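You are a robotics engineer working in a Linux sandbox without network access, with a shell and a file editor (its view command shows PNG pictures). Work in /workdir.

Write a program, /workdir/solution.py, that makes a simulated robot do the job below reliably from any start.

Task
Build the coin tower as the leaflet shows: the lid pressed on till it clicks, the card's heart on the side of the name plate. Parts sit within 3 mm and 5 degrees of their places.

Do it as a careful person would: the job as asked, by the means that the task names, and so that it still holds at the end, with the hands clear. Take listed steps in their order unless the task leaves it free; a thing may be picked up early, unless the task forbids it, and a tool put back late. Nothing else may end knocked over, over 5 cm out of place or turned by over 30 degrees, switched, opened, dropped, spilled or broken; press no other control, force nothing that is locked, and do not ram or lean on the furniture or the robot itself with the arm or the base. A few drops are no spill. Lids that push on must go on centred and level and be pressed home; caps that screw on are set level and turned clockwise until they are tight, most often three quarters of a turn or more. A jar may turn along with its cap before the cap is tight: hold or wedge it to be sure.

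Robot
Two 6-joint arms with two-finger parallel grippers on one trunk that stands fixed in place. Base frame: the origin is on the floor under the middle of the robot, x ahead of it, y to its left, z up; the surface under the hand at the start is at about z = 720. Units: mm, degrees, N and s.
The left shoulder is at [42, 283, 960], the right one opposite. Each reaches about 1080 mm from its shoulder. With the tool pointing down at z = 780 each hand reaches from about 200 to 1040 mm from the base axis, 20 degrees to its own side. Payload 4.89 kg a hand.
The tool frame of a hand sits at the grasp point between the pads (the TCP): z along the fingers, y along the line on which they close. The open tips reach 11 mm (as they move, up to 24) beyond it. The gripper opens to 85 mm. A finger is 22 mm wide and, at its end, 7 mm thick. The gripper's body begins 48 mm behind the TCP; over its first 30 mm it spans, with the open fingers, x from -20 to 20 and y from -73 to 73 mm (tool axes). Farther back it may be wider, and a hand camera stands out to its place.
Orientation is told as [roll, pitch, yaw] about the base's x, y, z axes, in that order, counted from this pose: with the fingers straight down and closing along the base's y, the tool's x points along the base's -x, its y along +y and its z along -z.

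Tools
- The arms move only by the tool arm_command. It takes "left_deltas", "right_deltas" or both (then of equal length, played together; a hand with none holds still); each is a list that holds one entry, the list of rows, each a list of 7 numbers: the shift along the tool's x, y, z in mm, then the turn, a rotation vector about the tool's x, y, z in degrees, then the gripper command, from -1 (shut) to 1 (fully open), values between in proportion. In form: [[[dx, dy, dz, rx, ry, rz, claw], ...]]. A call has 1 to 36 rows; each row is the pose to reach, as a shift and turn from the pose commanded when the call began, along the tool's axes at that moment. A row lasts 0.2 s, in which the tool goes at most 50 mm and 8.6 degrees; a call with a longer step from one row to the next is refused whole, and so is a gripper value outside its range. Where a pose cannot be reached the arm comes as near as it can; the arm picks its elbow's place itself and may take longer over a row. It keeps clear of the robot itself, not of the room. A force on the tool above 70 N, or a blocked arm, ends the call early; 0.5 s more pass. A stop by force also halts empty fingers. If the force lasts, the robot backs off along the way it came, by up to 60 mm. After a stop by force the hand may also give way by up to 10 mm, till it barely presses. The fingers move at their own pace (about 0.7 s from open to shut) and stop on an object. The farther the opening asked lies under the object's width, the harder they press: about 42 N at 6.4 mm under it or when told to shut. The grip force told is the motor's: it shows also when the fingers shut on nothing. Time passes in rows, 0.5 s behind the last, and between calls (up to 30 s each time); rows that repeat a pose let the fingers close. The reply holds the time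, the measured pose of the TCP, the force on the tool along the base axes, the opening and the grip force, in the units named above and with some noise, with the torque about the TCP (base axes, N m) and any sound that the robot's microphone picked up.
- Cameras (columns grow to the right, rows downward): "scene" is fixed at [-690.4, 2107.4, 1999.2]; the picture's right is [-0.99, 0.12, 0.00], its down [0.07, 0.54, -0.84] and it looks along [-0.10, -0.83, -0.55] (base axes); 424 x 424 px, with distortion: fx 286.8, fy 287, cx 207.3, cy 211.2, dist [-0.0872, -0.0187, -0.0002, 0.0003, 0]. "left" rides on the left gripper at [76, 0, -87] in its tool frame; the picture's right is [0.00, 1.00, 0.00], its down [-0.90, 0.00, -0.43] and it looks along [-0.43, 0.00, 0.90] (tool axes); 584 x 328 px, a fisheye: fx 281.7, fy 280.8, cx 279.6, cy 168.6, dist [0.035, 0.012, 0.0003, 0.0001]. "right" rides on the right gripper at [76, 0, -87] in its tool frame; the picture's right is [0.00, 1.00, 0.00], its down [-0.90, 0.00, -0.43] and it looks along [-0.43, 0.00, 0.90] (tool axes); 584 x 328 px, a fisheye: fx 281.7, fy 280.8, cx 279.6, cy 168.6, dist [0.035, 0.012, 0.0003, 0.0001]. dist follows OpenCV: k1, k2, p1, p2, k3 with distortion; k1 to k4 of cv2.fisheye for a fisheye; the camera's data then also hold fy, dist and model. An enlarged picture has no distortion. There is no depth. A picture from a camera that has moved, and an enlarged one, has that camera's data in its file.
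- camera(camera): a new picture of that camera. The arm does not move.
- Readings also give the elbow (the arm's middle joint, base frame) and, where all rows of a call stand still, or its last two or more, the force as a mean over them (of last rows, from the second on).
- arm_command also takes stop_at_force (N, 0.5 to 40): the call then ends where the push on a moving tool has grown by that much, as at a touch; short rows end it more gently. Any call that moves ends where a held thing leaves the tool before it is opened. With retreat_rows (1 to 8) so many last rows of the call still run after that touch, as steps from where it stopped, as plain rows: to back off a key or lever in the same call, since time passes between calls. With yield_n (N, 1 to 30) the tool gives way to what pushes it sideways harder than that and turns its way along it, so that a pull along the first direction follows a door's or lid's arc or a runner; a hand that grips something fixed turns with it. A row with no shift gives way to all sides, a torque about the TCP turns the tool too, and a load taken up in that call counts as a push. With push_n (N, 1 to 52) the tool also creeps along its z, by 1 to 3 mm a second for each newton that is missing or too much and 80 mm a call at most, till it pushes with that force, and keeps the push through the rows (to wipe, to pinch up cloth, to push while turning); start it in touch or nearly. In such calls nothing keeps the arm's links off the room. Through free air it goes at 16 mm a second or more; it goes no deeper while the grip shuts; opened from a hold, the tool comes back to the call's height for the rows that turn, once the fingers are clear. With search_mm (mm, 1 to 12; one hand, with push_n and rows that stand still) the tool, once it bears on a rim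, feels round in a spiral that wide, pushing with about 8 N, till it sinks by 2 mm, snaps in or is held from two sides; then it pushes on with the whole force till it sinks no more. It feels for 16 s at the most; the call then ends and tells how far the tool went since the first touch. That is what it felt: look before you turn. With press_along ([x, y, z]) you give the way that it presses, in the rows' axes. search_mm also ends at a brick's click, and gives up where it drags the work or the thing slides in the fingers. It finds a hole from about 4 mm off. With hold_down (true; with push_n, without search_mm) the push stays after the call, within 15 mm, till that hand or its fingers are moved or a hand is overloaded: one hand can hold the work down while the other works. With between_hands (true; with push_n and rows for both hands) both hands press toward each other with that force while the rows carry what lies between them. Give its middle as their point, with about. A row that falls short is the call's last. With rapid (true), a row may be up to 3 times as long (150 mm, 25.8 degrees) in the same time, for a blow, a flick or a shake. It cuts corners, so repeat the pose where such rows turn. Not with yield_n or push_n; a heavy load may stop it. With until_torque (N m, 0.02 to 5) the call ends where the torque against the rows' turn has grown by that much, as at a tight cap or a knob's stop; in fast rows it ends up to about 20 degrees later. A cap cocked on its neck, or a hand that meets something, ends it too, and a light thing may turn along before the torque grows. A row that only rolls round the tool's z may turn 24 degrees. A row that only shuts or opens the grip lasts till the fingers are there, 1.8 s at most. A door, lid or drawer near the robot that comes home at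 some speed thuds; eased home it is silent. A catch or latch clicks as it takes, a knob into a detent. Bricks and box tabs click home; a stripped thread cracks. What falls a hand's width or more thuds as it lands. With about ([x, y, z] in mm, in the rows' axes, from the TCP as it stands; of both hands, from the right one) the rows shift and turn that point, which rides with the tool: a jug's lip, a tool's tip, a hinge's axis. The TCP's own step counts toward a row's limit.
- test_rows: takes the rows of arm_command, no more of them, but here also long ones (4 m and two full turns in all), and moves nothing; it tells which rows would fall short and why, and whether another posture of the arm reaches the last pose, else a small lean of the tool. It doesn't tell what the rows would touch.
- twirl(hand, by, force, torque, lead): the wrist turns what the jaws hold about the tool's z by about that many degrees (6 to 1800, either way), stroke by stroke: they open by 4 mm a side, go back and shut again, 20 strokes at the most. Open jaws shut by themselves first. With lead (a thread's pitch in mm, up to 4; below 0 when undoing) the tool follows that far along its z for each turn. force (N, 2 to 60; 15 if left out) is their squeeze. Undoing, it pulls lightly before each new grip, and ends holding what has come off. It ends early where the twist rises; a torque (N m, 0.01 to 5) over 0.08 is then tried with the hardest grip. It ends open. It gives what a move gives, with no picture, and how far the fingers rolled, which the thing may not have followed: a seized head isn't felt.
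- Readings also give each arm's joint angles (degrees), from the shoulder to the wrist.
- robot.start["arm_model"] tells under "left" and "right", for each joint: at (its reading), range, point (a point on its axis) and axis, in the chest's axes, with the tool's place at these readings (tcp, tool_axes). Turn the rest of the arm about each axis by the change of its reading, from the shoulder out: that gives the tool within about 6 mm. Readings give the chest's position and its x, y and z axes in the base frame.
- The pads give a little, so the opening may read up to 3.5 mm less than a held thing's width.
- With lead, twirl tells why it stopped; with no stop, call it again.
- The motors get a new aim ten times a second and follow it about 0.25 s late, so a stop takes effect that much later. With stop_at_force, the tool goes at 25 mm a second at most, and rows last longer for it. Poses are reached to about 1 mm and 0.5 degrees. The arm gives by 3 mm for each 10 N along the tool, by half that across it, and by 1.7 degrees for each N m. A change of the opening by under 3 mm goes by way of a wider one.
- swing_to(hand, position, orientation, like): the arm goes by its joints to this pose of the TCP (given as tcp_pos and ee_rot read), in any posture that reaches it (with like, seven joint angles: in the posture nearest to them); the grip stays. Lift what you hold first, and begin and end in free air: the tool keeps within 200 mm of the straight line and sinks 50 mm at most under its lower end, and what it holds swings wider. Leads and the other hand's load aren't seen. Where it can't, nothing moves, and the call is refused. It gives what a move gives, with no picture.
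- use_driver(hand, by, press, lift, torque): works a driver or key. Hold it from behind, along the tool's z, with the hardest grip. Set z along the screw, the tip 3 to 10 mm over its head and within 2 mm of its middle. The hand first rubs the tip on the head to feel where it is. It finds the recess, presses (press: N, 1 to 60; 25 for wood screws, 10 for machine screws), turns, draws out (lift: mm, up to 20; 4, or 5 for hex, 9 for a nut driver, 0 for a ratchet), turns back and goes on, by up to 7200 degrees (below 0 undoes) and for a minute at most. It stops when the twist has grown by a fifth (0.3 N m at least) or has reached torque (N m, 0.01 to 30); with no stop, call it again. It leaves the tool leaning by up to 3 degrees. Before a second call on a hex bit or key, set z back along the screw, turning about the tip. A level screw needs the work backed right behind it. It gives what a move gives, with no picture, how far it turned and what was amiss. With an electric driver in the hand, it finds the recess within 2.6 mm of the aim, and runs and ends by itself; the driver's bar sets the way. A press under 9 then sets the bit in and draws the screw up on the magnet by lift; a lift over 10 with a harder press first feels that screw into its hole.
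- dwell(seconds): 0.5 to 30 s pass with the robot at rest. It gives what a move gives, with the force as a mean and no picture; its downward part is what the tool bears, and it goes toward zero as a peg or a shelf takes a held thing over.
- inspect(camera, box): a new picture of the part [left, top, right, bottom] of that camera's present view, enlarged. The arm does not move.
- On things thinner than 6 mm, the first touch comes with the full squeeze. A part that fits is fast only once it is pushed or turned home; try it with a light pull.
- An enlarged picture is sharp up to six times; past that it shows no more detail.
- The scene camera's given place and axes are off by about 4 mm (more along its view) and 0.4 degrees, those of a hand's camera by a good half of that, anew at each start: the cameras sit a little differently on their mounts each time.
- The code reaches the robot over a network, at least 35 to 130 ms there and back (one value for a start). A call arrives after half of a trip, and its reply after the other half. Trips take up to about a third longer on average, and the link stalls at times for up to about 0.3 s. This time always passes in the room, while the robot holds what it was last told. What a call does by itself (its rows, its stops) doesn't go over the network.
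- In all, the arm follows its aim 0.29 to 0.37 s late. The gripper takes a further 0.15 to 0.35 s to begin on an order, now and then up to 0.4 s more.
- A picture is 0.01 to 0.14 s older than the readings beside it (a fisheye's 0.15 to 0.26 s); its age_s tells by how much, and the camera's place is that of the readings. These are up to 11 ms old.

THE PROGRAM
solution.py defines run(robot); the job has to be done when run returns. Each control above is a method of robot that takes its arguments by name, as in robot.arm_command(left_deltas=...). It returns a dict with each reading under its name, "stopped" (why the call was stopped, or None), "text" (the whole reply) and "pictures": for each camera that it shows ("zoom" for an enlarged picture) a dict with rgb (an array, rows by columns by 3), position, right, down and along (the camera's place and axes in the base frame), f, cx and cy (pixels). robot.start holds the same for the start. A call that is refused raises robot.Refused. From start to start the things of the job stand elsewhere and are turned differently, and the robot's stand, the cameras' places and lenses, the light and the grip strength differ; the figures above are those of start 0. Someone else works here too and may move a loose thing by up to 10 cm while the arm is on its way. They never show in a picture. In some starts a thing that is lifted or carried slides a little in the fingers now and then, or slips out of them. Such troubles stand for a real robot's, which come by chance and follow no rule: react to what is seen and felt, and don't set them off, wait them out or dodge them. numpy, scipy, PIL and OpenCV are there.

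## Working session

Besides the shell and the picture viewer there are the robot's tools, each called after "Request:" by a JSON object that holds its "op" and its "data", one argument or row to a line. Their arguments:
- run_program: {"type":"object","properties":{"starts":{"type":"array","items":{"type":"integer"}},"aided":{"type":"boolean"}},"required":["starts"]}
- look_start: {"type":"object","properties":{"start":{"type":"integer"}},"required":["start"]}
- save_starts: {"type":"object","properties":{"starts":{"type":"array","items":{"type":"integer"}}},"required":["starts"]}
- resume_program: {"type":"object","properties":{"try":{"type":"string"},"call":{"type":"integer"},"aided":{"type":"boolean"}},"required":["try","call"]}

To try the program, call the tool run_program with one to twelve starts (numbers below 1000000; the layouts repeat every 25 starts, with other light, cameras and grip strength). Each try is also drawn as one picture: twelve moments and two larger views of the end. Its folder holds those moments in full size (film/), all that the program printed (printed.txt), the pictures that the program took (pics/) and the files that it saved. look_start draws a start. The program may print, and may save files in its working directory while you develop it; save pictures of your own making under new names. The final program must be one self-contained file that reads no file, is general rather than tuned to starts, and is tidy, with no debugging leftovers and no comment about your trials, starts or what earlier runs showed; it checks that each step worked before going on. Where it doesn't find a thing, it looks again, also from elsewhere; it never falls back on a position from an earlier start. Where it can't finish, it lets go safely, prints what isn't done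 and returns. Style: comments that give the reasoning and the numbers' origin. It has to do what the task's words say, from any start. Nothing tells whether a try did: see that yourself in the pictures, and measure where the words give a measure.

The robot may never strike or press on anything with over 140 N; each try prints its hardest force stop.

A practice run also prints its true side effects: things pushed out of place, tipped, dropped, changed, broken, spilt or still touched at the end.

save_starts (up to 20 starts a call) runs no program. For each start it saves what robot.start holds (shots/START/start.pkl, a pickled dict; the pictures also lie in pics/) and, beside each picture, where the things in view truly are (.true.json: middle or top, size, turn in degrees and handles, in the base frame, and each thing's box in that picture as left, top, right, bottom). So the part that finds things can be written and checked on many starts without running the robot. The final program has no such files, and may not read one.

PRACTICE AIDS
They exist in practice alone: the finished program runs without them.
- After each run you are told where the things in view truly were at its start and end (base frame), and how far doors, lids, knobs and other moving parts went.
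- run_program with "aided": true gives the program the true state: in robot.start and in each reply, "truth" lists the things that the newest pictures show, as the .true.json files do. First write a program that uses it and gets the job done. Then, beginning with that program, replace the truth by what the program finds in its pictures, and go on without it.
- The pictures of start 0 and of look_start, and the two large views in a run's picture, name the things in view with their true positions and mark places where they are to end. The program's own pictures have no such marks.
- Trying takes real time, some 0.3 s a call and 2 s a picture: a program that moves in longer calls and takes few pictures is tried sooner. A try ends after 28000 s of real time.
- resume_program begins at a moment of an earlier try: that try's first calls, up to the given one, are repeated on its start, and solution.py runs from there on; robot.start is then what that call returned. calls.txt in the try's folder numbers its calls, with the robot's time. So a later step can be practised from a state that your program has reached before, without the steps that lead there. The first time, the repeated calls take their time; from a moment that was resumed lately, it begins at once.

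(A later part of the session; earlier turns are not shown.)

Request:
{"op": "run_program", "data": {
  "starts": [324,1300,2302,3304,4306,5308,6310,7312,8314,9316,10318,11320]
}}

```text
start 324: the program ran to its end; ended at 936 s after 301 calls; force stops 0; side effects: none; picture: runs/025_start324/film.png
truly, at the start (base frame, mm): red coin ramp middle [557.0, 6.0, 742.0], turned 31.0 degrees; yellow coin ramp middle [738.0, -404.0, 757.0], turned -146.0 degrees; blue coin ramp middle [796.0, 107.0, 762.0], turned 123.0 degrees; clear case middle [622.0, 180.0, 799.0], turned 44.0 degrees; heart card middle [750.0, -295.0, 782.0], turned -84.0 degrees; slotted lid middle [810.0, -300.0, 741.0], turned 96.0 degrees
truly, at the end (base frame, mm): red coin ramp middle [655.0, 11.0, 784.0], turned -90.0 degrees; yellow coin ramp middle [655.0, -32.0, 799.0], turned 90.0 degrees; blue coin ramp middle [655.0, 11.0, 837.0], turned -90.0 degrees; clear case middle [655.0, -11.0, 821.0], turned -90.0 degrees; heart card middle [654.0, -126.0, 804.0], turned -90.0 degrees; slotted lid middle [656.0, -11.0, 893.0], turned 90.0 degrees
Setback: the blue slipped out of the fingers.
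The coin tower is built.

start 1300: the program ran to its end; ended at 752 s after 252 calls; force stops 0; side effects: none; picture: runs/025_start1300/film.png
truly, at the start (base frame, mm): red coin ramp middle [427.0, 30.0, 732.0], turned -168.0 degrees; yellow coin ramp middle [567.0, -296.0, 769.0], turned -13.0 degrees; blue coin ramp middle [669.0, 261.0, 732.0], turned 90.0 degrees; clear case middle [503.0, 166.0, 799.0], turned 88.0 degrees; heart card middle [650.0, -345.0, 782.0], turned -84.0 degrees; slotted lid middle [617.0, -438.0, 735.0], turned 178.0 degrees; coin tower base middle [555.0, -110.0, 798.0], turned -90.0 degrees; grey job board middle [620.0, -110.0, 736.0], turned -90.0 degrees
truly, at the end (base frame, mm): red coin ramp middle [555.0, -38.0, 784.0], turned -90.0 degrees; yellow coin ramp middle [555.0, -82.0, 799.0], turned 90.0 degrees; blue coin ramp middle [555.0, -38.0, 837.0], turned -90.0 degrees; clear case middle [555.0, -60.0, 821.0], turned -90.0 degrees; heart card middle [555.0, -176.0, 804.0], turned -90.0 degrees; slotted lid middle [556.0, -59.0, 893.0], turned -90.0 degrees
truly, parts that move: brown mailer front wall turns from 90 (shut) to 0 (open) degrees: 0 at the start, 0 to 0 on the way, 0 at the end; brown mailer back wall turns from 90 (shut) to 0 (open) degrees: -0 at the start, -0 to -0 on the way, -0 at the end; brown mailer lid turns from 90 (shut) to 0 (open) degrees: -0 at the start, -0 to -0 on the way, -0 at the end; brown mailer tuck flap turns from 90 (shut) to 0 (open) degrees: -0 at the start, -0 to -0 on the way, -0 at the end; brown mailer left lid wing turns from 90 (shut) to 0 (open) degrees: 0 at the start, 0 to 0 on the way, 0 at the end; brown mailer left outer wall turns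 from 90 (shut) to 0 (open) degrees: -0 at the start, -0 to -0 on the way, -0 at the end; brown mailer left inner wall turns from 90 (shut) to 0 (open) degrees: 0 at the start, 0 to 0 on the way, 0 at the end
The coin tower is built.

start 2302: the program ran to its end; ended at 1100 s after 350 calls; force stops 0; side effects: none; picture: runs/025_start2302/film.png
truly, at the start (base frame, mm): red coin ramp middle [626.0, 164.0, 754.0], turned 173.0 degrees; yellow coin ramp middle [811.0, -224.0, 769.0], turned -17.0 degrees; blue coin ramp middle [868.0, 246.0, 762.0], turned -17.0 degrees; clear case middle [790.0, -104.0, 799.0], turned 72.0 degrees; heart card middle [750.0, -245.0, 782.0], turned -84.0 degrees; slotted lid middle [526.0, -148.0, 729.0], turned 105.0 degrees; coin tower base middle [655.0, -10.0, 798.0], turned -90.0 degrees; grey job board middle [720.0, -10.0, 736.0], turned -90.0 degrees
truly, at the end (base frame, mm): red coin ramp middle [655.0, 62.0, 784.0], turned -90.0 degrees; yellow coin ramp middle [655.0, 18.0, 799.0], turned 90.0 degrees; blue coin ramp middle [655.0, 62.0, 837.0], turned -90.0 degrees; clear case middle [655.0, 40.0, 821.0], turned -90.0 degrees; heart card middle [655.0, -76.0, 804.0], turned -90.0 degrees; slotted lid middle [655.0, 40.0, 893.0], turned -90.0 degrees
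truly, parts that move: brown mailer back wall turns from 90 (shut) to 0 (open) degrees: -0 at the start, -0 to -0 on the way, -0 at the end; brown mailer lid turns from 90 (shut) to 0 (open) degrees: -0 at the start, -0 to -0 on the way, -0 at the end; brown mailer front wall turns from 90 (shut) to 0 (open) degrees: 0 at the start, 0 to 0 on the way, 0 at the end; brown mailer tuck flap turns from 90 (shut) to 0 (open) degrees: -0 at the start, -0 to -0 on the way, -0 at the end
Setback: the blue slipped out of the fingers.
The coin tower is built.

start 3304: the program ran to its end; ended at 979 s after 311 calls; force stops 0; side effects: none; picture: runs/025_start3304/film.png
truly, at the start (base frame, mm): red coin ramp middle [808.0, 98.0, 754.0], turned -27.0 degrees; yellow coin ramp middle [685.0, -260.0, 769.0], turned 124.0 degrees; blue coin ramp middle [531.0, 200.0, 735.0], turned 87.0 degrees; clear case middle [635.0, 381.0, 742.0], turned -179.0 degrees; heart card middle [750.0, -245.0, 782.0], turned -84.0 degrees; slotted lid middle [761.0, -85.0, 741.0], turned -114.0 degrees; coin tower base middle [655.0, -10.0, 798.0], turned -90.0 degrees; grey job board middle [720.0, -10.0, 736.0], turned -90.0 degrees
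truly, at the end (base frame, mm): red coin ramp middle [656.0, 62.0, 784.0], turned -90.0 degrees; yellow coin ramp middle [655.0, 18.0, 799.0], turned 90.0 degrees; blue coin ramp middle [656.0, 62.0, 837.0], turned -90.0 degrees; clear case middle [655.0, 40.0, 821.0], turned -90.0 degrees; heart card middle [655.0, -76.0, 804.0], turned -90.0 degrees; slotted lid middle [655.0, 40.0, 893.0], turned -90.0 degrees
truly, parts that move: brown mailer front wall turns from 90 (shut) to 0 (open) degrees: 0 at the start, 0 to 0 on the way, 0 at the end; brown mailer left inner wall turns from 90 (shut) to 0 (open) degrees: 0 at the start, 0 to 0 on the way, 0 at the end
Setback: the fingers missed the red.
The coin tower is built.

start 4306: the program ran to its end; ended at 849 s after 270 calls; force stops 0; side effects: none; picture: runs/025_start4306/film.png
truly, at the start (base frame, mm): red coin ramp middle [495.0, 256.0, 735.0], turned 115.0 degrees; yellow coin ramp middle [556.0, -285.0, 769.0], turned -61.0 degrees; blue coin ramp middle [512.0, -24.0, 750.0], turned 22.0 degrees; clear case middle [753.0, 184.0, 799.0], turned -131.0 degrees; heart card middle [700.0, -245.0, 782.0], turned -84.0 degrees; slotted lid middle [769.0, -308.0, 741.0], turned 119.0 degrees; coin tower base middle [605.0, -10.0, 798.0], turned -90.0 degrees; grey job board middle [670.0, -10.0, 736.0], turned -90.0 degrees
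truly, at the end (base frame, mm): red coin ramp middle [605.0, 62.0, 784.0], turned -90.0 degrees; yellow coin ramp middle [605.0, 18.0, 799.0], turned 89.0 degrees; blue coin ramp middle [605.0, 62.0, 837.0], turned -90.0 degrees; clear case middle [605.0, 39.0, 821.0], turned 90.0 degrees; heart card middle [606.0, -76.0, 804.0], turned -90.0 degrees; slotted lid middle [606.0, 40.0, 893.0], turned -90.0 degrees
truly, parts that move: brown mailer front wall turns from 90 (shut) to 0 (open) degrees: 0 at the start, 0 to 0 on the way, 0 at the end; brown mailer back wall turns from 90 (shut) to 0 (open) degrees: -0 at the start, -0 to -0 on the way, -0 at the end; brown mailer lid turns from 90 (shut) to 0 (open) degrees: -0 at the start, -0 to -0 on the way, -0 at the end; brown mailer left outer wall turns from 90 (shut) to 0 (open) degrees: -0 at the start, -0 to -0 on the way, -0 at the end; brown mailer left lid wing turns from 90 (shut) to 0 (open) degrees: 0 at the start, 0 to 0 on the way, 0 at the end; brown mailer tuck flap turns from 90 (shut) to 0 (open) degrees: -0 at the start, -0 to -0 on the way, -0 at the end; brown mailer left inner wall turns from 90 (shut) to 0 (open) degrees: 0 at the start, 0 to 0 on the way, 0 at the end
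The coin tower is built.

start 5308: the program ran to its end; ended at 813 s after 270 calls; force stops 0; side effects: none; picture: runs/025_start5308/film.png
truly, at the start (base frame, mm): red coin ramp middle [586.0, 235.0, 737.0], turned -95.0 degrees; yellow coin ramp middle [657.0, -422.0, 735.0], turned -3.0 degrees; blue coin ramp middle [458.0, 43.0, 750.0], turned 9.0 degrees; clear case middle [715.0, 133.0, 799.0], turned -112.0 degrees; heart card middle [650.0, -295.0, 782.0], turned -84.0 degrees; slotted lid middle [676.0, -113.0, 741.0], turned -52.0 degrees; coin tower base middle [555.0, -60.0, 798.0], turned -90.0 degrees; grey job board middle [620.0, -60.0, 736.0], turned -90.0 degrees; coin tower leaflet middle [893.0, -63.0, 853.0], turned -97.0 degrees
truly, at the end (base frame, mm): red coin ramp middle [556.0, 12.0, 784.0], turned -89.0 degrees; yellow coin ramp middle [555.0, -32.0, 799.0], turned 90.0 degrees; blue coin ramp middle [555.0, 11.0, 837.0], turned -90.0 degrees; clear case middle [555.0, -10.0, 821.0], turned -90.0 degrees; heart card middle [555.0, -126.0, 804.0], turned -90.0 degrees; slotted lid middle [555.0, -10.0, 892.0], turned -90.0 degrees
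truly, parts that move: brown mailer left lid wing turns from 90 (shut) to 0 (open) degrees: 0 at the start, 0 to 0 on the way, 0 at the end; brown mailer left back ear turns from 90 (shut) to 0 (open) degrees: 0 at the start, 0 to 0 on the way, 0 at the end; brown mailer left outer wall turns from 90 (shut) to 0 (open) degrees: -0 at the start, -0 to -0 on the way, -0 at the end; brown mailer left inner wall turns from 90 (shut) to 0 (open) degrees: 0 at the start, 0 to 0 on the way, 0 at the end
The coin tower is built.

start 6310: the program ran to its end; ended at 856 s after 276 calls; force stops 0; side effects: none; picture: runs/025_start6310/film.png
truly, at the start (base frame, mm): red coin ramp middle [737.0, -28.0, 754.0], turned -84.0 degrees; yellow coin ramp middle [470.0, -295.0, 757.0], turned -68.0 degrees; blue coin ramp middle [417.0, 121.0, 735.0], turned 115.0 degrees; clear case middle [636.0, 240.0, 799.0], turned -131.0 degrees; heart card middle [650.0, -295.0, 782.0], turned -84.0 degrees; slotted lid middle [457.0, -68.0, 732.0], turned 92.0 degrees; coin tower base middle [555.0, -60.0, 798.0], turned -90.0 degrees; grey job board middle [620.0, -60.0, 736.0], turned -90.0 degrees; coin tower leaflet middle [890.0, -9.0, 853.0], turned -95.0 degrees
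truly, at the end (base frame, mm): red coin ramp middle [554.0, 12.0, 784.0], turned -91.0 degrees; yellow coin ramp middle [555.0, -32.0, 799.0], turned 89.0 degrees; blue coin ramp middle [555.0, 12.0, 837.0], turned -90.0 degrees; clear case middle [555.0, -10.0, 821.0], turned -90.0 degrees; heart card middle [556.0, -126.0, 804.0], turned -90.0 degrees; slotted lid middle [555.0, -10.0, 892.0], turned -90.0 degrees
truly, parts that move: brown mailer tuck flap turns from 90 (shut) to 0 (open) degrees: -0 at the start, -0 to -0 on the way, -0 at the end; brown mailer back wall turns from 90 (shut) to 0 (open) degrees: -0 at the start, -0 to -0 on the way, -0 at the end; brown mailer lid turns from 90 (shut) to 0 (open) degrees: -0 at the start, -0 to -0 on the way, -0 at the end; brown mailer left back ear turns from 90 (shut) to 0 (open) degrees: 0 at the start, 0 to 0 on the way, 0 at the end; brown mailer left lid wing turns from 90 (shut) to 0 (open) degrees: 0 at the start, 0 to 0 on the way, 0 at the end; brown mailer left outer wall turns from 90 (shut) to 0 (open) degrees: -0 at the start, -0 to -0 on the way, -0 at the end
The coin tower is built.

start 7312: the program ran to its end; ended at 1065 s after 344 calls; force stops 0; side effects: none; picture: runs/025_start7312/film.png
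truly, at the start (base frame, mm): red coin ramp middle [558.0, 245.0, 754.0], turned 169.0 degrees; yellow coin ramp middle [506.0, -168.0, 757.0], turned -76.0 degrees; blue coin ramp middle [763.0, 112.0, 762.0], turned -173.0 degrees; clear case middle [734.0, 353.0, 799.0], turned -147.0 degrees; heart card middle [700.0, -145.0, 782.0], turned -84.0 degrees; slotted lid middle [755.0, -1.0, 741.0], turned -111.0 degrees; coin tower leaflet middle [930.0, 181.0, 853.0], turned -86.0 degrees; coin tower base middle [605.0, 90.0, 798.0], turned -90.0 degrees; grey job board middle [670.0, 90.0, 736.0], turned -90.0 degrees
truly, at the end (base frame, mm): red coin ramp middle [606.0, 162.0, 784.0], turned -90.0 degrees; yellow coin ramp middle [605.0, 118.0, 799.0], turned 90.0 degrees; blue coin ramp middle [606.0, 162.0, 837.0], turned -89.0 degrees; clear case middle [606.0, 139.0, 821.0], turned 90.0 degrees; heart card middle [606.0, 24.0, 804.0], turned -90.0 degrees; slotted lid middle [606.0, 139.0, 892.0], turned -90.0 degrees
truly, parts that move: brown mailer right inner wall turns from 90 (shut) to 0 (open) degrees: 0 at the start, 0 to 0 on the way, 0 at the end; brown mailer right outer wall turns from 90 (shut) to 0 (open) degrees: -0 at the start, -0 to -0 on the way, -0 at the end; brown mailer back wall turns from 90 (shut) to 0 (open) degrees: -0 at the start, -0 to -0 on the way, -0 at the end; brown mailer front wall turns from 90 (shut) to 0 (open) degrees: 0 at the start, 0 to 0 on the way, 0 at the end; brown mailer left lid wing turns from 90 (shut) to 0 (open) degrees: 0 at the start, 0 to 0 on the way, 0 at the end
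Setback: the red cannot be fitted as it sits in the fingers.
Setback: the red had to be put down to be taken anew.
Setback: the blue slipped out of the fingers.
The coin tower is built.

start 8314: the program ran to its end; ended at 824 s after 266 calls; force stops 0; side effects: none; picture: runs/025_start8314/film.png
truly, at the start (base frame, mm): red coin ramp middle [659.0, 152.0, 754.0], turned -146.0 degrees; yellow coin ramp middle [836.0, -334.0, 769.0], turned -88.0 degrees; blue coin ramp middle [812.0, -2.0, 762.0], turned 10.0 degrees; clear case middle [469.0, 14.0, 742.0], turned -121.0 degrees; heart card middle [750.0, -295.0, 782.0], turned -84.0 degrees; slotted lid middle [774.0, -173.0, 741.0], turned -124.0 degrees; coin tower base middle [655.0, -60.0, 798.0], turned -90.0 degrees; grey job board middle [720.0, -60.0, 736.0], turned -90.0 degrees
truly, at the end (base frame, mm): red coin ramp middle [655.0, 11.0, 784.0], turned -90.0 degrees; yellow coin ramp middle [655.0, -32.0, 799.0], turned 90.0 degrees; blue coin ramp middle [655.0, 11.0, 837.0], turned -90.0 degrees; clear case middle [655.0, -10.0, 821.0], turned -90.0 degrees; heart card middle [655.0, -126.0, 804.0], turned -90.0 degrees; slotted lid middle [655.0, -10.0, 893.0], turned -90.0 degrees
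truly, parts that move: brown mailer front wall turns from 90 (shut) to 0 (open) degrees: 0 at the start, 0 to 0 on the way, 0 at the end; brown mailer left lid wing turns from 90 (shut) to 0 (open) degrees: 0 at the start, 0 to 0 on the way, 0 at the end; brown mailer left outer wall turns from 90 (shut) to 0 (open) degrees: -0 at the start, -0 to -0 on the way, -0 at the end
The coin tower is built.

start 9316: the program ran to its end; ended at 842 s after 275 calls; force stops 0; side effects: none; picture: runs/025_start9316/film.png
truly, at the start (base frame, mm): red coin ramp middle [537.0, 33.0, 735.0], turned 78.0 degrees; yellow coin ramp middle [701.0, -295.0, 769.0], turned -107.0 degrees; blue coin ramp middle [572.0, 294.0, 762.0], turned 144.0 degrees; clear case middle [676.0, 270.0, 799.0], turned -56.0 degrees; heart card middle [750.0, -245.0, 782.0], turned -84.0 degrees; slotted lid middle [535.0, -170.0, 732.0], turned 63.0 degrees; coin tower base middle [655.0, -10.0, 798.0], turned -90.0 degrees; grey job board middle [720.0, -10.0, 736.0], turned -90.0 degrees
truly, at the end (base frame, mm): red coin ramp middle [655.0, 62.0, 784.0], turned -90.0 degrees; yellow coin ramp middle [655.0, 18.0, 799.0], turned 90.0 degrees; blue coin ramp middle [655.0, 62.0, 837.0], turned -90.0 degrees; clear case middle [655.0, 40.0, 821.0], turned -91.0 degrees; heart card middle [655.0, -76.0, 804.0], turned -90.0 degrees; slotted lid middle [655.0, 40.0, 893.0], turned -91.0 degrees
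truly, parts that move: brown mailer front wall turns from 90 (shut) to 0 (open) degrees: 0 at the start, 0 to 0 on the way, 0 at the end; brown mailer left inner wall turns from 90 (shut) to 0 (open) degrees: 0 at the start, 0 to 0 on the way, 0 at the end
The coin tower is built.

start 10318: the program ran to its end; ended at 1073 s after 343 calls; force stops 0; side effects: none; picture: runs/025_start10318/film.png
truly, at the start (base frame, mm): red coin ramp middle [486.0, 364.0, 735.0], turned 93.0 degrees; yellow coin ramp middle [600.0, -114.0, 769.0], turned -68.0 degrees; blue coin ramp middle [716.0, 289.0, 762.0], turned 122.0 degrees; clear case middle [414.0, 125.0, 742.0], turned -113.0 degrees; heart card middle [700.0, -145.0, 782.0], turned -84.0 degrees; slotted lid middle [738.0, 99.0, 741.0], turned 103.0 degrees; coin tower base middle [605.0, 90.0, 798.0], turned -90.0 degrees; grey job board middle [670.0, 90.0, 736.0], turned -90.0 degrees
truly, at the end (base frame, mm): red coin ramp middle [605.0, 161.0, 784.0], turned -91.0 degrees; yellow coin ramp middle [605.0, 117.0, 799.0], turned 90.0 degrees; blue coin ramp middle [605.0, 161.0, 837.0], turned -90.0 degrees; clear case middle [605.0, 139.0, 821.0], turned 90.0 degrees; heart card middle [603.0, 23.0, 804.0], turned -90.0 degrees; slotted lid middle [606.0, 139.0, 893.0], turned -90.0 degrees
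truly, parts that move: brown mailer front wall turns from 90 (shut) to 0 (open) degrees: 0 at the start, 0 to 0 on the way, 0 at the end; brown mailer back wall turns from 90 (shut) to 0 (open) degrees: -0 at the start, -0 to -0 on the way, -0 at the end; brown mailer lid turns from 90 (shut) to 0 (open) degrees: -0 at the start, -0 to -0 on the way, -0 at the end; brown mailer tuck flap turns from 90 (shut) to 0 (open) degrees: -0 at the start, -0 to -0 on the way, -0 at the end; brown mailer left outer wall turns from 90 (shut) to 0 (open) degrees: -0 at the start, -0 to -0 on the way, -0 at the end; brown mailer left lid wing turns from 90 (shut) to 0 (open) degrees: 0 at the start, 0 to 0 on the way, 0 at the end
Setback: the case has moved.
Setback: the case had to be drawn into the open first.
The coin tower is built.

start 11320: the program ran to its end; ended at 1031 s after 346 calls; force stops 0; side effects: none; picture: runs/025_start11320/film.png
truly, at the start (base frame, mm): red coin ramp middle [536.0, 351.0, 754.0], turned -99.0 degrees; yellow coin ramp middle [528.0, -81.0, 769.0], turned -85.0 degrees; blue coin ramp middle [422.0, 40.0, 750.0], turned -170.0 degrees; clear case middle [443.0, 262.0, 787.0], turned 82.0 degrees; heart card middle [650.0, -145.0, 782.0], turned -84.0 degrees; slotted lid middle [682.0, -29.0, 741.0], turned -108.0 degrees; coin tower base middle [555.0, 90.0, 798.0], turned -90.0 degrees; grey job board middle [620.0, 90.0, 736.0], turned -90.0 degrees
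truly, at the end (base frame, mm): red coin ramp middle [555.0, 162.0, 784.0], turned -90.0 degrees; yellow coin ramp middle [555.0, 118.0, 799.0], turned 90.0 degrees; blue coin ramp middle [555.0, 162.0, 837.0], turned -89.0 degrees; clear case middle [555.0, 140.0, 821.0], turned 90.0 degrees; heart card middle [555.0, 24.0, 804.0], turned -90.0 degrees; slotted lid middle [555.0, 140.0, 893.0], turned -90.0 degrees
truly, parts that move: brown mailer back wall turns from 90 (shut) to 0 (open) degrees: -0 at the start, -0 to -0 on the way, -0 at the end; brown mailer front wall turns from 90 (shut) to 0 (open) degrees: 0 at the start, 0 to 0 on the way, 0 at the end; brown mailer lid turns from 90 (shut) to 0 (open) degrees: -0 at the start, -0 to -0 on the way, -0 at the end; brown mailer tuck flap turns from 90 (shut) to 0 (open) degrees: -0 at the start, -0 to -0 on the way, -0 at the end; brown mailer left lid wing turns from 90 (shut) to 0 (open) degrees: 0 at the start, 0 to 0 on the way, 0 at the end; brown mailer left outer wall turns from 90 (shut) to 0 (open) degrees: -0 at the start, -0 to -0 on the way, -0 at the end
Setback: the red has moved.
Setback: the red cannot be fitted as it sits in the fingers.
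Setback: the red had to be put down to be taken anew.
Setback: the lid slipped out of the fingers.
The coin tower is built.
```

Request:
{"op": "run_program", "data": {
  "starts": [12301,13303,14305,15307,16309,17311,18313,19315,20317,21319,22321,23323]
}}

```text
start 12301: the program ran to its end; ended at 941 s after 302 calls; force stops 0; side effects: none; picture: runs/026_start12301/film.png
truly, at the start (base frame, mm): red coin ramp middle [483.0, -15.0, 732.0], turned -156.0 degrees; yellow coin ramp middle [641.0, -277.0, 769.0], turned -50.0 degrees; blue coin ramp middle [590.0, 159.0, 762.0], turned -144.0 degrees; clear case middle [597.0, 396.0, 742.0], turned -170.0 degrees; heart card middle [700.0, -245.0, 782.0], turned -84.0 degrees; slotted lid middle [740.0, -90.0, 741.0], turned -97.0 degrees; coin tower base middle [605.0, -10.0, 798.0], turned -90.0 degrees; grey job board middle [670.0, -10.0, 736.0], turned -90.0 degrees
truly, at the end (base frame, mm): red coin ramp middle [606.0, 62.0, 784.0], turned -90.0 degrees; yellow coin ramp middle [605.0, 18.0, 799.0], turned 89.0 degrees; blue coin ramp middle [605.0, 62.0, 837.0], turned -91.0 degrees; clear case middle [606.0, 40.0, 821.0], turned -90.0 degrees; heart card middle [605.0, -76.0, 804.0], turned -90.0 degrees; slotted lid middle [606.0, 40.0, 892.0], turned 90.0 degrees
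truly, parts that move: brown mailer front wall turns from 90 (shut) to 0 (open) degrees: 0 at the start, 0 to 0 on the way, 0 at the end; brown mailer left inner wall turns from 90 (shut) to 0 (open) degrees: 0 at the start, 0 to 0 on the way, 0 at the end
Setback: the lid slipped out of the fingers.
The coin tower is built.

start 13303: the program ran to its end; ended at 833 s after 277 calls; force stops 0; side effects: none; picture: runs/026_start13303/film.png
truly, at the start (base frame, mm): red coin ramp middle [679.0, 254.0, 754.0], turned 81.0 degrees; yellow coin ramp middle [597.0, -197.0, 769.0], turned 94.0 degrees; blue coin ramp middle [721.0, -110.0, 762.0], turned 39.0 degrees; clear case middle [728.0, 382.0, 799.0], turned -53.0 degrees; heart card middle [650.0, -145.0, 782.0], turned -84.0 degrees; slotted lid middle [433.0, -140.0, 736.0], turned -26.0 degrees; coin tower base middle [555.0, 90.0, 798.0], turned -90.0 degrees; grey job board middle [620.0, 90.0, 736.0], turned -90.0 degrees; coin tower leaflet middle [879.0, 79.0, 853.0], turned -94.0 degrees
truly, at the end (base frame, mm): red coin ramp middle [555.0, 162.0, 784.0], turned -90.0 degrees; yellow coin ramp middle [555.0, 118.0, 799.0], turned 90.0 degrees; blue coin ramp middle [555.0, 162.0, 837.0], turned -90.0 degrees; clear case middle [555.0, 139.0, 821.0], turned 90.0 degrees; heart card middle [556.0, 24.0, 804.0], turned -90.0 degrees; slotted lid middle [555.0, 139.0, 892.0], turned -90.0 degrees
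Setback: the red has moved.
The coin tower is built.

start 14305: the program ran to its end; ended at 1047 s after 331 calls; force stops 0; side effects: none; picture: runs/026_start14305/film.png
truly, at the start (base frame, mm): red coin ramp middle [878.0, 269.0, 754.0], turned 98.0 degrees; yellow coin ramp middle [665.0, -164.0, 769.0], turned -108.0 degrees; blue coin ramp middle [650.0, 355.0, 762.0], turned 65.0 degrees; clear case middle [772.0, 246.0, 799.0], turned -5.0 degrees; heart card middle [800.0, -195.0, 782.0], turned -84.0 degrees; slotted lid middle [840.0, -40.0, 741.0], turned -97.0 degrees; coin tower base middle [705.0, 40.0, 798.0], turned -90.0 degrees; grey job board middle [770.0, 40.0, 736.0], turned -90.0 degrees
truly, at the end (base frame, mm): red coin ramp middle [704.0, 111.0, 784.0], turned -90.0 degrees; yellow coin ramp middle [704.0, 67.0, 799.0], turned 90.0 degrees; blue coin ramp middle [705.0, 111.0, 837.0], turned -90.0 degrees; clear case middle [704.0, 89.0, 821.0], turned -90.0 degrees; heart card middle [705.0, -26.0, 804.0], turned -90.0 degrees; slotted lid middle [705.0, 90.0, 893.0], turned 90.0 degrees
truly, parts that move: brown mailer tuck flap turns from 90 (shut) to 0 (open) degrees: -0 at the start, -0 to -0 on the way, -0 at the end; brown mailer lid turns from 90 (shut) to 0 (open) degrees: -0 at the start, -0 to -0 on the way, -0 at the end; brown mailer back wall turns from 90 (shut) to 0 (open) degrees: -0 at the start, -0 to -0 on the way, -0 at the end; brown mailer right inner wall turns from 90 (shut) to 0 (open) degrees: 0 at the start, 0 to 0 on the way, 0 at the end; brown mailer left outer wall turns from 90 (shut) to 0 (open) degrees: -0 at the start, -0 to -0 on the way, -0 at the end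; brown mailer left inner wall turns from 90 (shut) to 0 (open) degrees: 0 at the start, 0 to 0 on the way, 0 at the end; brown mailer front wall turns from 90 (shut) to 0 (open) degrees: 0 at the start, 0 to 0 on the way, 0 at the end
Setback: the red had to be put down to be taken anew.
Setback: the lid slipped out of the fingers.
The coin tower is built.

start 15307: the program ran to its end; ended at 870 s after 275 calls; force stops 0; side effects: none; picture: runs/026_start15307/film.png
truly, at the start (base frame, mm): red coin ramp middle [630.0, 352.0, 732.0], turned 99.0 degrees; yellow coin ramp middle [644.0, -295.0, 769.0], turned -58.0 degrees; blue coin ramp middle [696.0, 356.0, 732.0], turned 118.0 degrees; clear case middle [783.0, 77.0, 799.0], turned -37.0 degrees; heart card middle [750.0, -245.0, 782.0], turned -84.0 degrees; slotted lid middle [776.0, -17.0, 741.0], turned -5.0 degrees; coin tower base middle [655.0, -10.0, 798.0], turned -90.0 degrees; grey job board middle [720.0, -10.0, 736.0], turned -90.0 degrees; coffee mill middle [507.0, -155.0, 603.0], turned -90.0 degrees
truly, at the end (base frame, mm): red coin ramp middle [656.0, 62.0, 784.0], turned -90.0 degrees; yellow coin ramp middle [655.0, 18.0, 799.0], turned 90.0 degrees; blue coin ramp middle [656.0, 62.0, 837.0], turned -90.0 degrees; clear case middle [655.0, 40.0, 821.0], turned -90.0 degrees; heart card middle [655.0, -76.0, 804.0], turned -90.0 degrees; slotted lid middle [655.0, 40.0, 892.0], turned -90.0 degrees
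truly, parts that move: brown mailer front wall turns from 90 (shut) to 0 (open) degrees: 0 at the start, 0 to 0 on the way, 0 at the end; brown mailer back wall turns from 90 (shut) to 0 (open) degrees: -0 at the start, -0 to -0 on the way, -0 at the end; brown mailer lid turns from 90 (shut) to 0 (open) degrees: -0 at the start, -0 to -0 on the way, -0 at the end; brown mailer tuck flap turns from 90 (shut) to 0 (open) degrees: -0 at the start, -0 to -0 on the way, -0 at the end; brown mailer left inner wall turns from 90 (shut) to 0 (open) degrees: 0 at the start, 0 to 0 on the way, 0 at the end
Setback: the fingers met something on their way to the lid.
The coin tower is built.

start 16309: the program ran to its end; ended at 979 s after 309 calls; force stops 0; side effects: none; picture: runs/026_start16309/film.png
truly, at the start (base frame, mm): red coin ramp middle [501.0, 17.0, 742.0], turned -65.0 degrees; yellow coin ramp middle [497.0, -329.0, 735.0], turned -62.0 degrees; blue coin ramp middle [722.0, 130.0, 762.0], turned -55.0 degrees; clear case middle [535.0, 337.0, 742.0], turned -169.0 degrees; heart card middle [700.0, -295.0, 782.0], turned -84.0 degrees; slotted lid middle [732.0, -54.0, 741.0], turned 143.0 degrees; coin tower base middle [605.0, -60.0, 798.0], turned -90.0 degrees; grey job board middle [670.0, -60.0, 736.0], turned -90.0 degrees
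truly, at the end (base frame, mm): red coin ramp middle [605.0, 12.0, 784.0], turned -90.0 degrees; yellow coin ramp middle [605.0, -32.0, 799.0], turned 90.0 degrees; blue coin ramp middle [605.0, 12.0, 837.0], turned -90.0 degrees; clear case middle [605.0, -11.0, 821.0], turned 90.0 degrees; heart card middle [607.0, -126.0, 804.0], turned -90.0 degrees; slotted lid middle [605.0, -11.0, 892.0], turned -90.0 degrees
truly, parts that move: brown mailer left lid wing turns from 90 (shut) to 0 (open) degrees: 0 at the start, 0 to 0 on the way, 0 at the end; brown mailer left outer wall turns from 90 (shut) to 0 (open) degrees: -0 at the start, -0 to -0 on the way, -0 at the end; brown mailer left inner wall turns from 90 (shut) to 0 (open) degrees: 0 at the start, 0 to 0 on the way, 0 at the end
Setback: the case has moved.
The coin tower is built.

start 17311: the program ran to its end; ended at 965 s after 315 calls; force stops 0; side effects: none; picture: runs/026_start17311/film.png
truly, at the start (base frame, mm): red coin ramp middle [484.0, 252.0, 754.0], turned 78.0 degrees; yellow coin ramp middle [567.0, -320.0, 757.0], turned 114.0 degrees; blue coin ramp middle [703.0, 25.0, 762.0], turned 4.0 degrees; clear case middle [639.0, 194.0, 799.0], turned 147.0 degrees; heart card middle [650.0, -245.0, 782.0], turned -84.0 degrees; slotted lid middle [425.0, -59.0, 732.0], turned 50.0 degrees; coin tower base middle [555.0, -10.0, 798.0], turned -90.0 degrees; coin tower leaflet middle [907.0, 50.0, 853.0], turned -93.0 degrees; grey job board middle [620.0, -10.0, 736.0], turned -90.0 degrees
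truly, at the end (base frame, mm): red coin ramp middle [555.0, 62.0, 784.0], turned -90.0 degrees; yellow coin ramp middle [555.0, 19.0, 799.0], turned 90.0 degrees; blue coin ramp middle [555.0, 62.0, 837.0], turned -90.0 degrees; clear case middle [555.0, 40.0, 821.0], turned -90.0 degrees; heart card middle [554.0, -75.0, 804.0], turned -90.0 degrees; slotted lid middle [555.0, 40.0, 893.0], turned 90.0 degrees
truly, parts that move: brown mailer front wall turns from 90 (shut) to 0 (open) degrees: 0 at the start, 0 to 0 on the way, 0 at the end; brown mailer back wall turns from 90 (shut) to 0 (open) degrees: -0 at the start, -0 to -0 on the way, -0 at the end; brown mailer lid turns from 90 (shut) to 0 (open) degrees: -0 at the start, -0 to -0 on the way, -0 at the end; brown mailer tuck flap turns from 90 (shut) to 0 (open) degrees: -0 at the start, -0 to -0 on the way, -0 at the end; brown mailer left outer wall turns from 90 (shut) to 0 (open) degrees: -0 at the start, -0 to -0 on the way, -0 at the end; brown mailer left lid wing turns from 90 (shut) to 0 (open) degrees: 0 at the start, 0 to 0 on the way, 0 at the end
Setback: the red slipped out of the fingers.
Setback: the yellow slipped out of the fingers.
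The coin tower is built.

start 18313: the program ran to its end; ended at 882 s after 275 calls; force stops 0; side effects: none; picture: runs/026_start18313/film.png
truly, at the start (base frame, mm): red coin ramp middle [681.0, 211.0, 754.0], turned 77.0 degrees; yellow coin ramp middle [649.0, -338.0, 769.0], turned 69.0 degrees; blue coin ramp middle [479.0, 226.0, 762.0], turned -18.0 degrees; clear case middle [379.0, -26.0, 787.0], turned 111.0 degrees; heart card middle [600.0, -295.0, 782.0], turned -84.0 degrees; slotted lid middle [626.0, -101.0, 741.0], turned -84.0 degrees; coin tower base middle [505.0, -60.0, 798.0], turned -90.0 degrees; grey job board middle [570.0, -60.0, 736.0], turned -90.0 degrees; coin tower leaflet middle [831.0, -64.0, 853.0], turned -92.0 degrees
truly, at the end (base frame, mm): red coin ramp middle [504.0, 12.0, 784.0], turned -90.0 degrees; yellow coin ramp middle [504.0, -32.0, 799.0], turned 91.0 degrees; blue coin ramp middle [504.0, 12.0, 837.0], turned -90.0 degrees; clear case middle [504.0, -10.0, 821.0], turned -89.0 degrees; heart card middle [505.0, -126.0, 804.0], turned -90.0 degrees; slotted lid middle [504.0, -10.0, 892.0], turned 91.0 degrees
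truly, parts that move: brown mailer left inner wall turns from 90 (shut) to 0 (open) degrees: 0 at the start, 0 to 0 on the way, 0 at the end
The coin tower is built.

start 19315: the program ran to its end; ended at 1140 s after 365 calls; force stops 0; side effects: none; picture: runs/026_start19315/film.png
truly, at the start (base frame, mm): red coin ramp middle [527.0, 117.0, 754.0], turned -162.0 degrees; yellow coin ramp middle [427.0, -243.0, 750.0], turned 115.0 degrees; blue coin ramp middle [687.0, 100.0, 762.0], turned -19.0 degrees; clear case middle [399.0, 213.0, 742.0], turned -89.0 degrees; heart card middle [650.0, -295.0, 782.0], turned -84.0 degrees; slotted lid middle [672.0, -169.0, 741.0], turned 96.0 degrees; coin tower base middle [555.0, -60.0, 798.0], turned -90.0 degrees; coin tower leaflet middle [888.0, 44.0, 853.0], turned -92.0 degrees; grey job board middle [620.0, -60.0, 736.0], turned -90.0 degrees
truly, at the end (base frame, mm): red coin ramp middle [555.0, 12.0, 784.0], turned -90.0 degrees; yellow coin ramp middle [555.0, -32.0, 799.0], turned 90.0 degrees; blue coin ramp middle [555.0, 11.0, 837.0], turned -90.0 degrees; clear case middle [555.0, -10.0, 821.0], turned -90.0 degrees; heart card middle [553.0, -126.0, 804.0], turned -90.0 degrees; slotted lid middle [555.0, -10.0, 892.0], turned -90.0 degrees
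truly, parts that move: brown mailer back wall turns from 90 (shut) to 0 (open) degrees: -0 at the start, -0 to -0 on the way, -0 at the end; brown mailer front wall turns from 90 (shut) to 0 (open) degrees: 0 at the start, 0 to 0 on the way, 0 at the end; brown mailer lid turns from 90 (shut) to 0 (open) degrees: -0 at the start, -0 to -0 on the way, -0 at the end; brown mailer tuck flap turns from 90 (shut) to 0 (open) degrees: -0 at the start, -0 to -0 on the way, -0 at the end; brown mailer left outer wall turns from 90 (shut) to 0 (open) degrees: -0 at the start, -0 to -0 on the way, -0 at the end; brown mailer left inner wall turns from 90 (shut) to 0 (open) degrees: 0 at the start, 0 to 0 on the way, 0 at the end
Setback: the case slipped out of the fingers.
Setback: the lid slipped out of the fingers.
The coin tower is built.

start 20317: the program ran to its end; ended at 817 s after 268 calls; force stops 0; side effects: none; picture: runs/026_start20317/film.png
truly, at the start (base frame, mm): red coin ramp middle [801.0, 257.0, 754.0], turned 58.0 degrees; yellow coin ramp middle [701.0, -254.0, 769.0], turned 26.0 degrees; blue coin ramp middle [790.0, 106.0, 762.0], turned -86.0 degrees; clear case middle [527.0, 260.0, 742.0], turned -78.0 degrees; heart card middle [800.0, -195.0, 782.0], turned -84.0 degrees; slotted lid middle [822.0, -58.0, 741.0], turned -138.0 degrees; coin tower base middle [705.0, 40.0, 798.0], turned -90.0 degrees; grey job board middle [770.0, 40.0, 736.0], turned -90.0 degrees
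truly, at the end (base frame, mm): red coin ramp middle [705.0, 112.0, 784.0], turned -90.0 degrees; yellow coin ramp middle [705.0, 68.0, 799.0], turned 90.0 degrees; blue coin ramp middle [705.0, 112.0, 837.0], turned -90.0 degrees; clear case middle [705.0, 90.0, 821.0], turned -90.0 degrees; heart card middle [707.0, -26.0, 804.0], turned -90.0 degrees; slotted lid middle [705.0, 90.0, 892.0], turned 90.0 degrees
truly, parts that move: brown mailer front wall turns from 90 (shut) to 0 (open) degrees: 0 at the start, 0 to 0 on the way, 0 at the end; brown mailer left outer wall turns from 90 (shut) to 0 (open) degrees: -0 at the start, -0 to -0 on the way, -0 at the end; brown mailer left inner wall turns from 90 (shut) to 0 (open) degrees: 0 at the start, 0 to 0 on the way, 0 at the end
The coin tower is built.

start 21319: the program ran to its end; ended at 841 s after 280 calls; force stops 0; side effects: none; picture: runs/026_start21319/film.png
truly, at the start (base frame, mm): red coin ramp middle [473.0, 264.0, 754.0], turned -78.0 degrees; yellow coin ramp middle [617.0, 105.0, 769.0], turned -55.0 degrees; blue coin ramp middle [515.0, 382.0, 762.0], turned -74.0 degrees; clear case middle [660.0, 306.0, 799.0], turned 70.0 degrees; heart card middle [600.0, -145.0, 782.0], turned -84.0 degrees; slotted lid middle [444.0, -229.0, 739.0], turned 20.0 degrees; coin tower leaflet middle [844.0, 16.0, 853.0], turned -94.0 degrees; grey job board middle [570.0, 90.0, 736.0], turned -90.0 degrees; coin tower base middle [505.0, 90.0, 798.0], turned -90.0 degrees
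truly, at the end (base frame, mm): red coin ramp middle [505.0, 162.0, 784.0], turned -90.0 degrees; yellow coin ramp middle [505.0, 118.0, 799.0], turned 90.0 degrees; blue coin ramp middle [505.0, 162.0, 837.0], turned -90.0 degrees; clear case middle [505.0, 140.0, 821.0], turned 90.0 degrees; heart card middle [505.0, 24.0, 804.0], turned -90.0 degrees; slotted lid middle [505.0, 140.0, 892.0], turned -90.0 degrees
truly, parts that move: brown mailer back wall turns from 90 (shut) to 0 (open) degrees: -0 at the start, -0 to -0 on the way, -0 at the end; brown mailer lid turns from 90 (shut) to 0 (open) degrees: -0 at the start, -0 to -0 on the way, -0 at the end; brown mailer front wall turns from 90 (shut) to 0 (open) degrees: 0 at the start, 0 to 0 on the way, 0 at the end; brown mailer tuck flap turns from 90 (shut) to 0 (open) degrees: -0 at the start, -0 to -0 on the way, -0 at the end; brown mailer left lid wing turns from 90 (shut) to 0 (open) degrees: 0 at the start, 0 to 0 on the way, 0 at the end; brown mailer left outer wall turns from 90 (shut) to 0 (open) degrees: -0 at the start, -0 to -0 on the way, -0 at the end; brown mailer left inner wall turns from 90 (shut) to 0 (open) degrees: 0 at the start, 0 to 0 on the way, 0 at the end
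Setback: the fingers met something on their way to the lid.
The coin tower is built.

start 22321: the program ran to its end; ended at 993 s after 324 calls; force stops 0; side effects: none; picture: runs/026_start22321/film.png
truly, at the start (base frame, mm): red coin ramp middle [675.0, 245.0, 754.0], turned 29.0 degrees; yellow coin ramp middle [511.0, -97.0, 757.0], turned 149.0 degrees; blue coin ramp middle [701.0, 167.0, 762.0], turned -85.0 degrees; clear case middle [792.0, 238.0, 799.0], turned 66.0 degrees; heart card middle [750.0, -295.0, 782.0], turned -84.0 degrees; slotted lid middle [793.0, -120.0, 741.0], turned -112.0 degrees; coin tower base middle [655.0, -60.0, 798.0], turned -90.0 degrees; grey job board middle [720.0, -60.0, 736.0], turned -90.0 degrees
truly, at the end (base frame, mm): red coin ramp middle [656.0, 12.0, 784.0], turned -90.0 degrees; yellow coin ramp middle [655.0, -32.0, 799.0], turned 90.0 degrees; blue coin ramp middle [656.0, 12.0, 837.0], turned -91.0 degrees; clear case middle [655.0, -10.0, 821.0], turned 90.0 degrees; heart card middle [653.0, -126.0, 804.0], turned -90.0 degrees; slotted lid middle [655.0, -9.0, 893.0], turned 90.0 degrees
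truly, parts that move: brown mailer back wall turns from 90 (shut) to 0 (open) degrees: -0 at the start, -0 to -0 on the way, -0 at the end; brown mailer front wall turns from 90 (shut) to 0 (open) degrees: 0 at the start, 0 to 0 on the way, 0 at the end; brown mailer lid turns from 90 (shut) to 0 (open) degrees: -0 at the start, -0 to -0 on the way, -0 at the end; brown mailer tuck flap turns from 90 (shut) to 0 (open) degrees: -0 at the start, -0 to -0 on the way, -0 at the end; brown mailer left outer wall turns from 90 (shut) to 0 (open) degrees: -0 at the start, -0 to -0 on the way, -0 at the end; brown mailer left inner wall turns from 90 (shut) to 0 (open) degrees: 0 at the start, 0 to 0 on the way, 0 at the end
Setback: the card slipped out of the fingers.
The coin tower is built.

start 23323: the program ran to its end; ended at 849 s after 277 calls; force stops 0; side effects: none; picture: runs/026_start23323/film.png
truly, at the start (base frame, mm): red coin ramp middle [877.0, 241.0, 754.0], turned 95.0 degrees; yellow coin ramp middle [564.0, -162.0, 757.0], turned 161.0 degrees; blue coin ramp middle [589.0, 23.0, 750.0], turned -95.0 degrees; clear case middle [820.0, 111.0, 799.0], turned -170.0 degrees; heart card middle [800.0, -295.0, 782.0], turned -84.0 degrees; slotted lid middle [841.0, -126.0, 741.0], turned 39.0 degrees; coin tower base middle [705.0, -60.0, 798.0], turned -90.0 degrees; grey job board middle [770.0, -60.0, 736.0], turned -90.0 degrees
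truly, at the end (base frame, mm): red coin ramp middle [705.0, 8.0, 784.0], turned -90.0 degrees; yellow coin ramp middle [706.0, -36.0, 799.0], turned 89.0 degrees; blue coin ramp middle [705.0, 8.0, 837.0], turned -91.0 degrees; clear case middle [705.0, -14.0, 821.0], turned 89.0 degrees; heart card middle [704.0, -129.0, 804.0], turned -91.0 degrees; slotted lid middle [706.0, -14.0, 893.0], turned 89.0 degrees
truly, parts that move: brown mailer left lid wing turns from 90 (shut) to 0 (open) degrees: 0 at the start, 0 to 0 on the way, 0 at the end; brown mailer front wall turns from 90 (shut) to 0 (open) degrees: 0 at the start, 0 to 0 on the way, 0 at the end
The coin tower is built.
```

```bash
cd /workdir; ls runs/022_start118/film | tail -5; python3 - <<'EOF'
import cv2,glob,os,numpy as np
ims=[]
for r,(x,y) in (('022_start118',(978,850)),('024_start218',(978,850))):
    im=cv2.imread(f'runs/{r}/film.png'); ims.append(cv2.resize(im[y-70:y+70,x-50:x+50],None,fx=6,fy=6,interpolation=cv2.INTER_CUBIC))
cv2.imwrite('/tmp/m.png',np.hstack(ims))
ims=[]
for d in sorted(glob.glob('runs/02[56]_*')):
    f=sorted(glob.glob(d+'/pics/*_zoom.png'),key=lambda f:int(os.path.basename(f).split('_')[0]))[-3]
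    im=cv2.resize(cv2.imread(f),(280,280),interpolation=cv2.INTER_AREA); cv2.putText(im,d.split('start')[1],(3,16),0,.55,(0,255,255),1,cv2.LINE_AA); ims.append(im)
cv2.imwrite('/tmp/o.png',np.vstack([np.hstack(ims[i:i+6]) for i in range(0,24,6)]))
EOF
grep -l -i thud runs/02[56]_*/*.txt; head -3 runs/026_start23323/calls.txt | cut -c1-200; cat runs/02[56]_*/printed.txt | sed 's/\(red\|yellow\|blue\|case\|lid\|card\)/X/' | sort | uniq -c; grep -l slipped runs/02[56]_*/printed.txt | wc -l
```

```text
07_329s.png
08_419s.png
09_595s.png
10_745s.png
11_886s.png
1 3.1 s arm_command
2 3.2 s inspect
3 8.0 s arm_command
      2 Setback: the X cannot be fitted as it sits in the fingers.
      1 Setback: the X had to be drawn into the open first.
      3 Setback: the X had to be put down to be taken anew.
      4 Setback: the X has moved.
     11 Setback: the X slipped out of the fingers.
      2 Setback: the fingers met something on their way to the X.
      1 Setback: the fingers missed the X.
     24 The coin tower is built.
9
```

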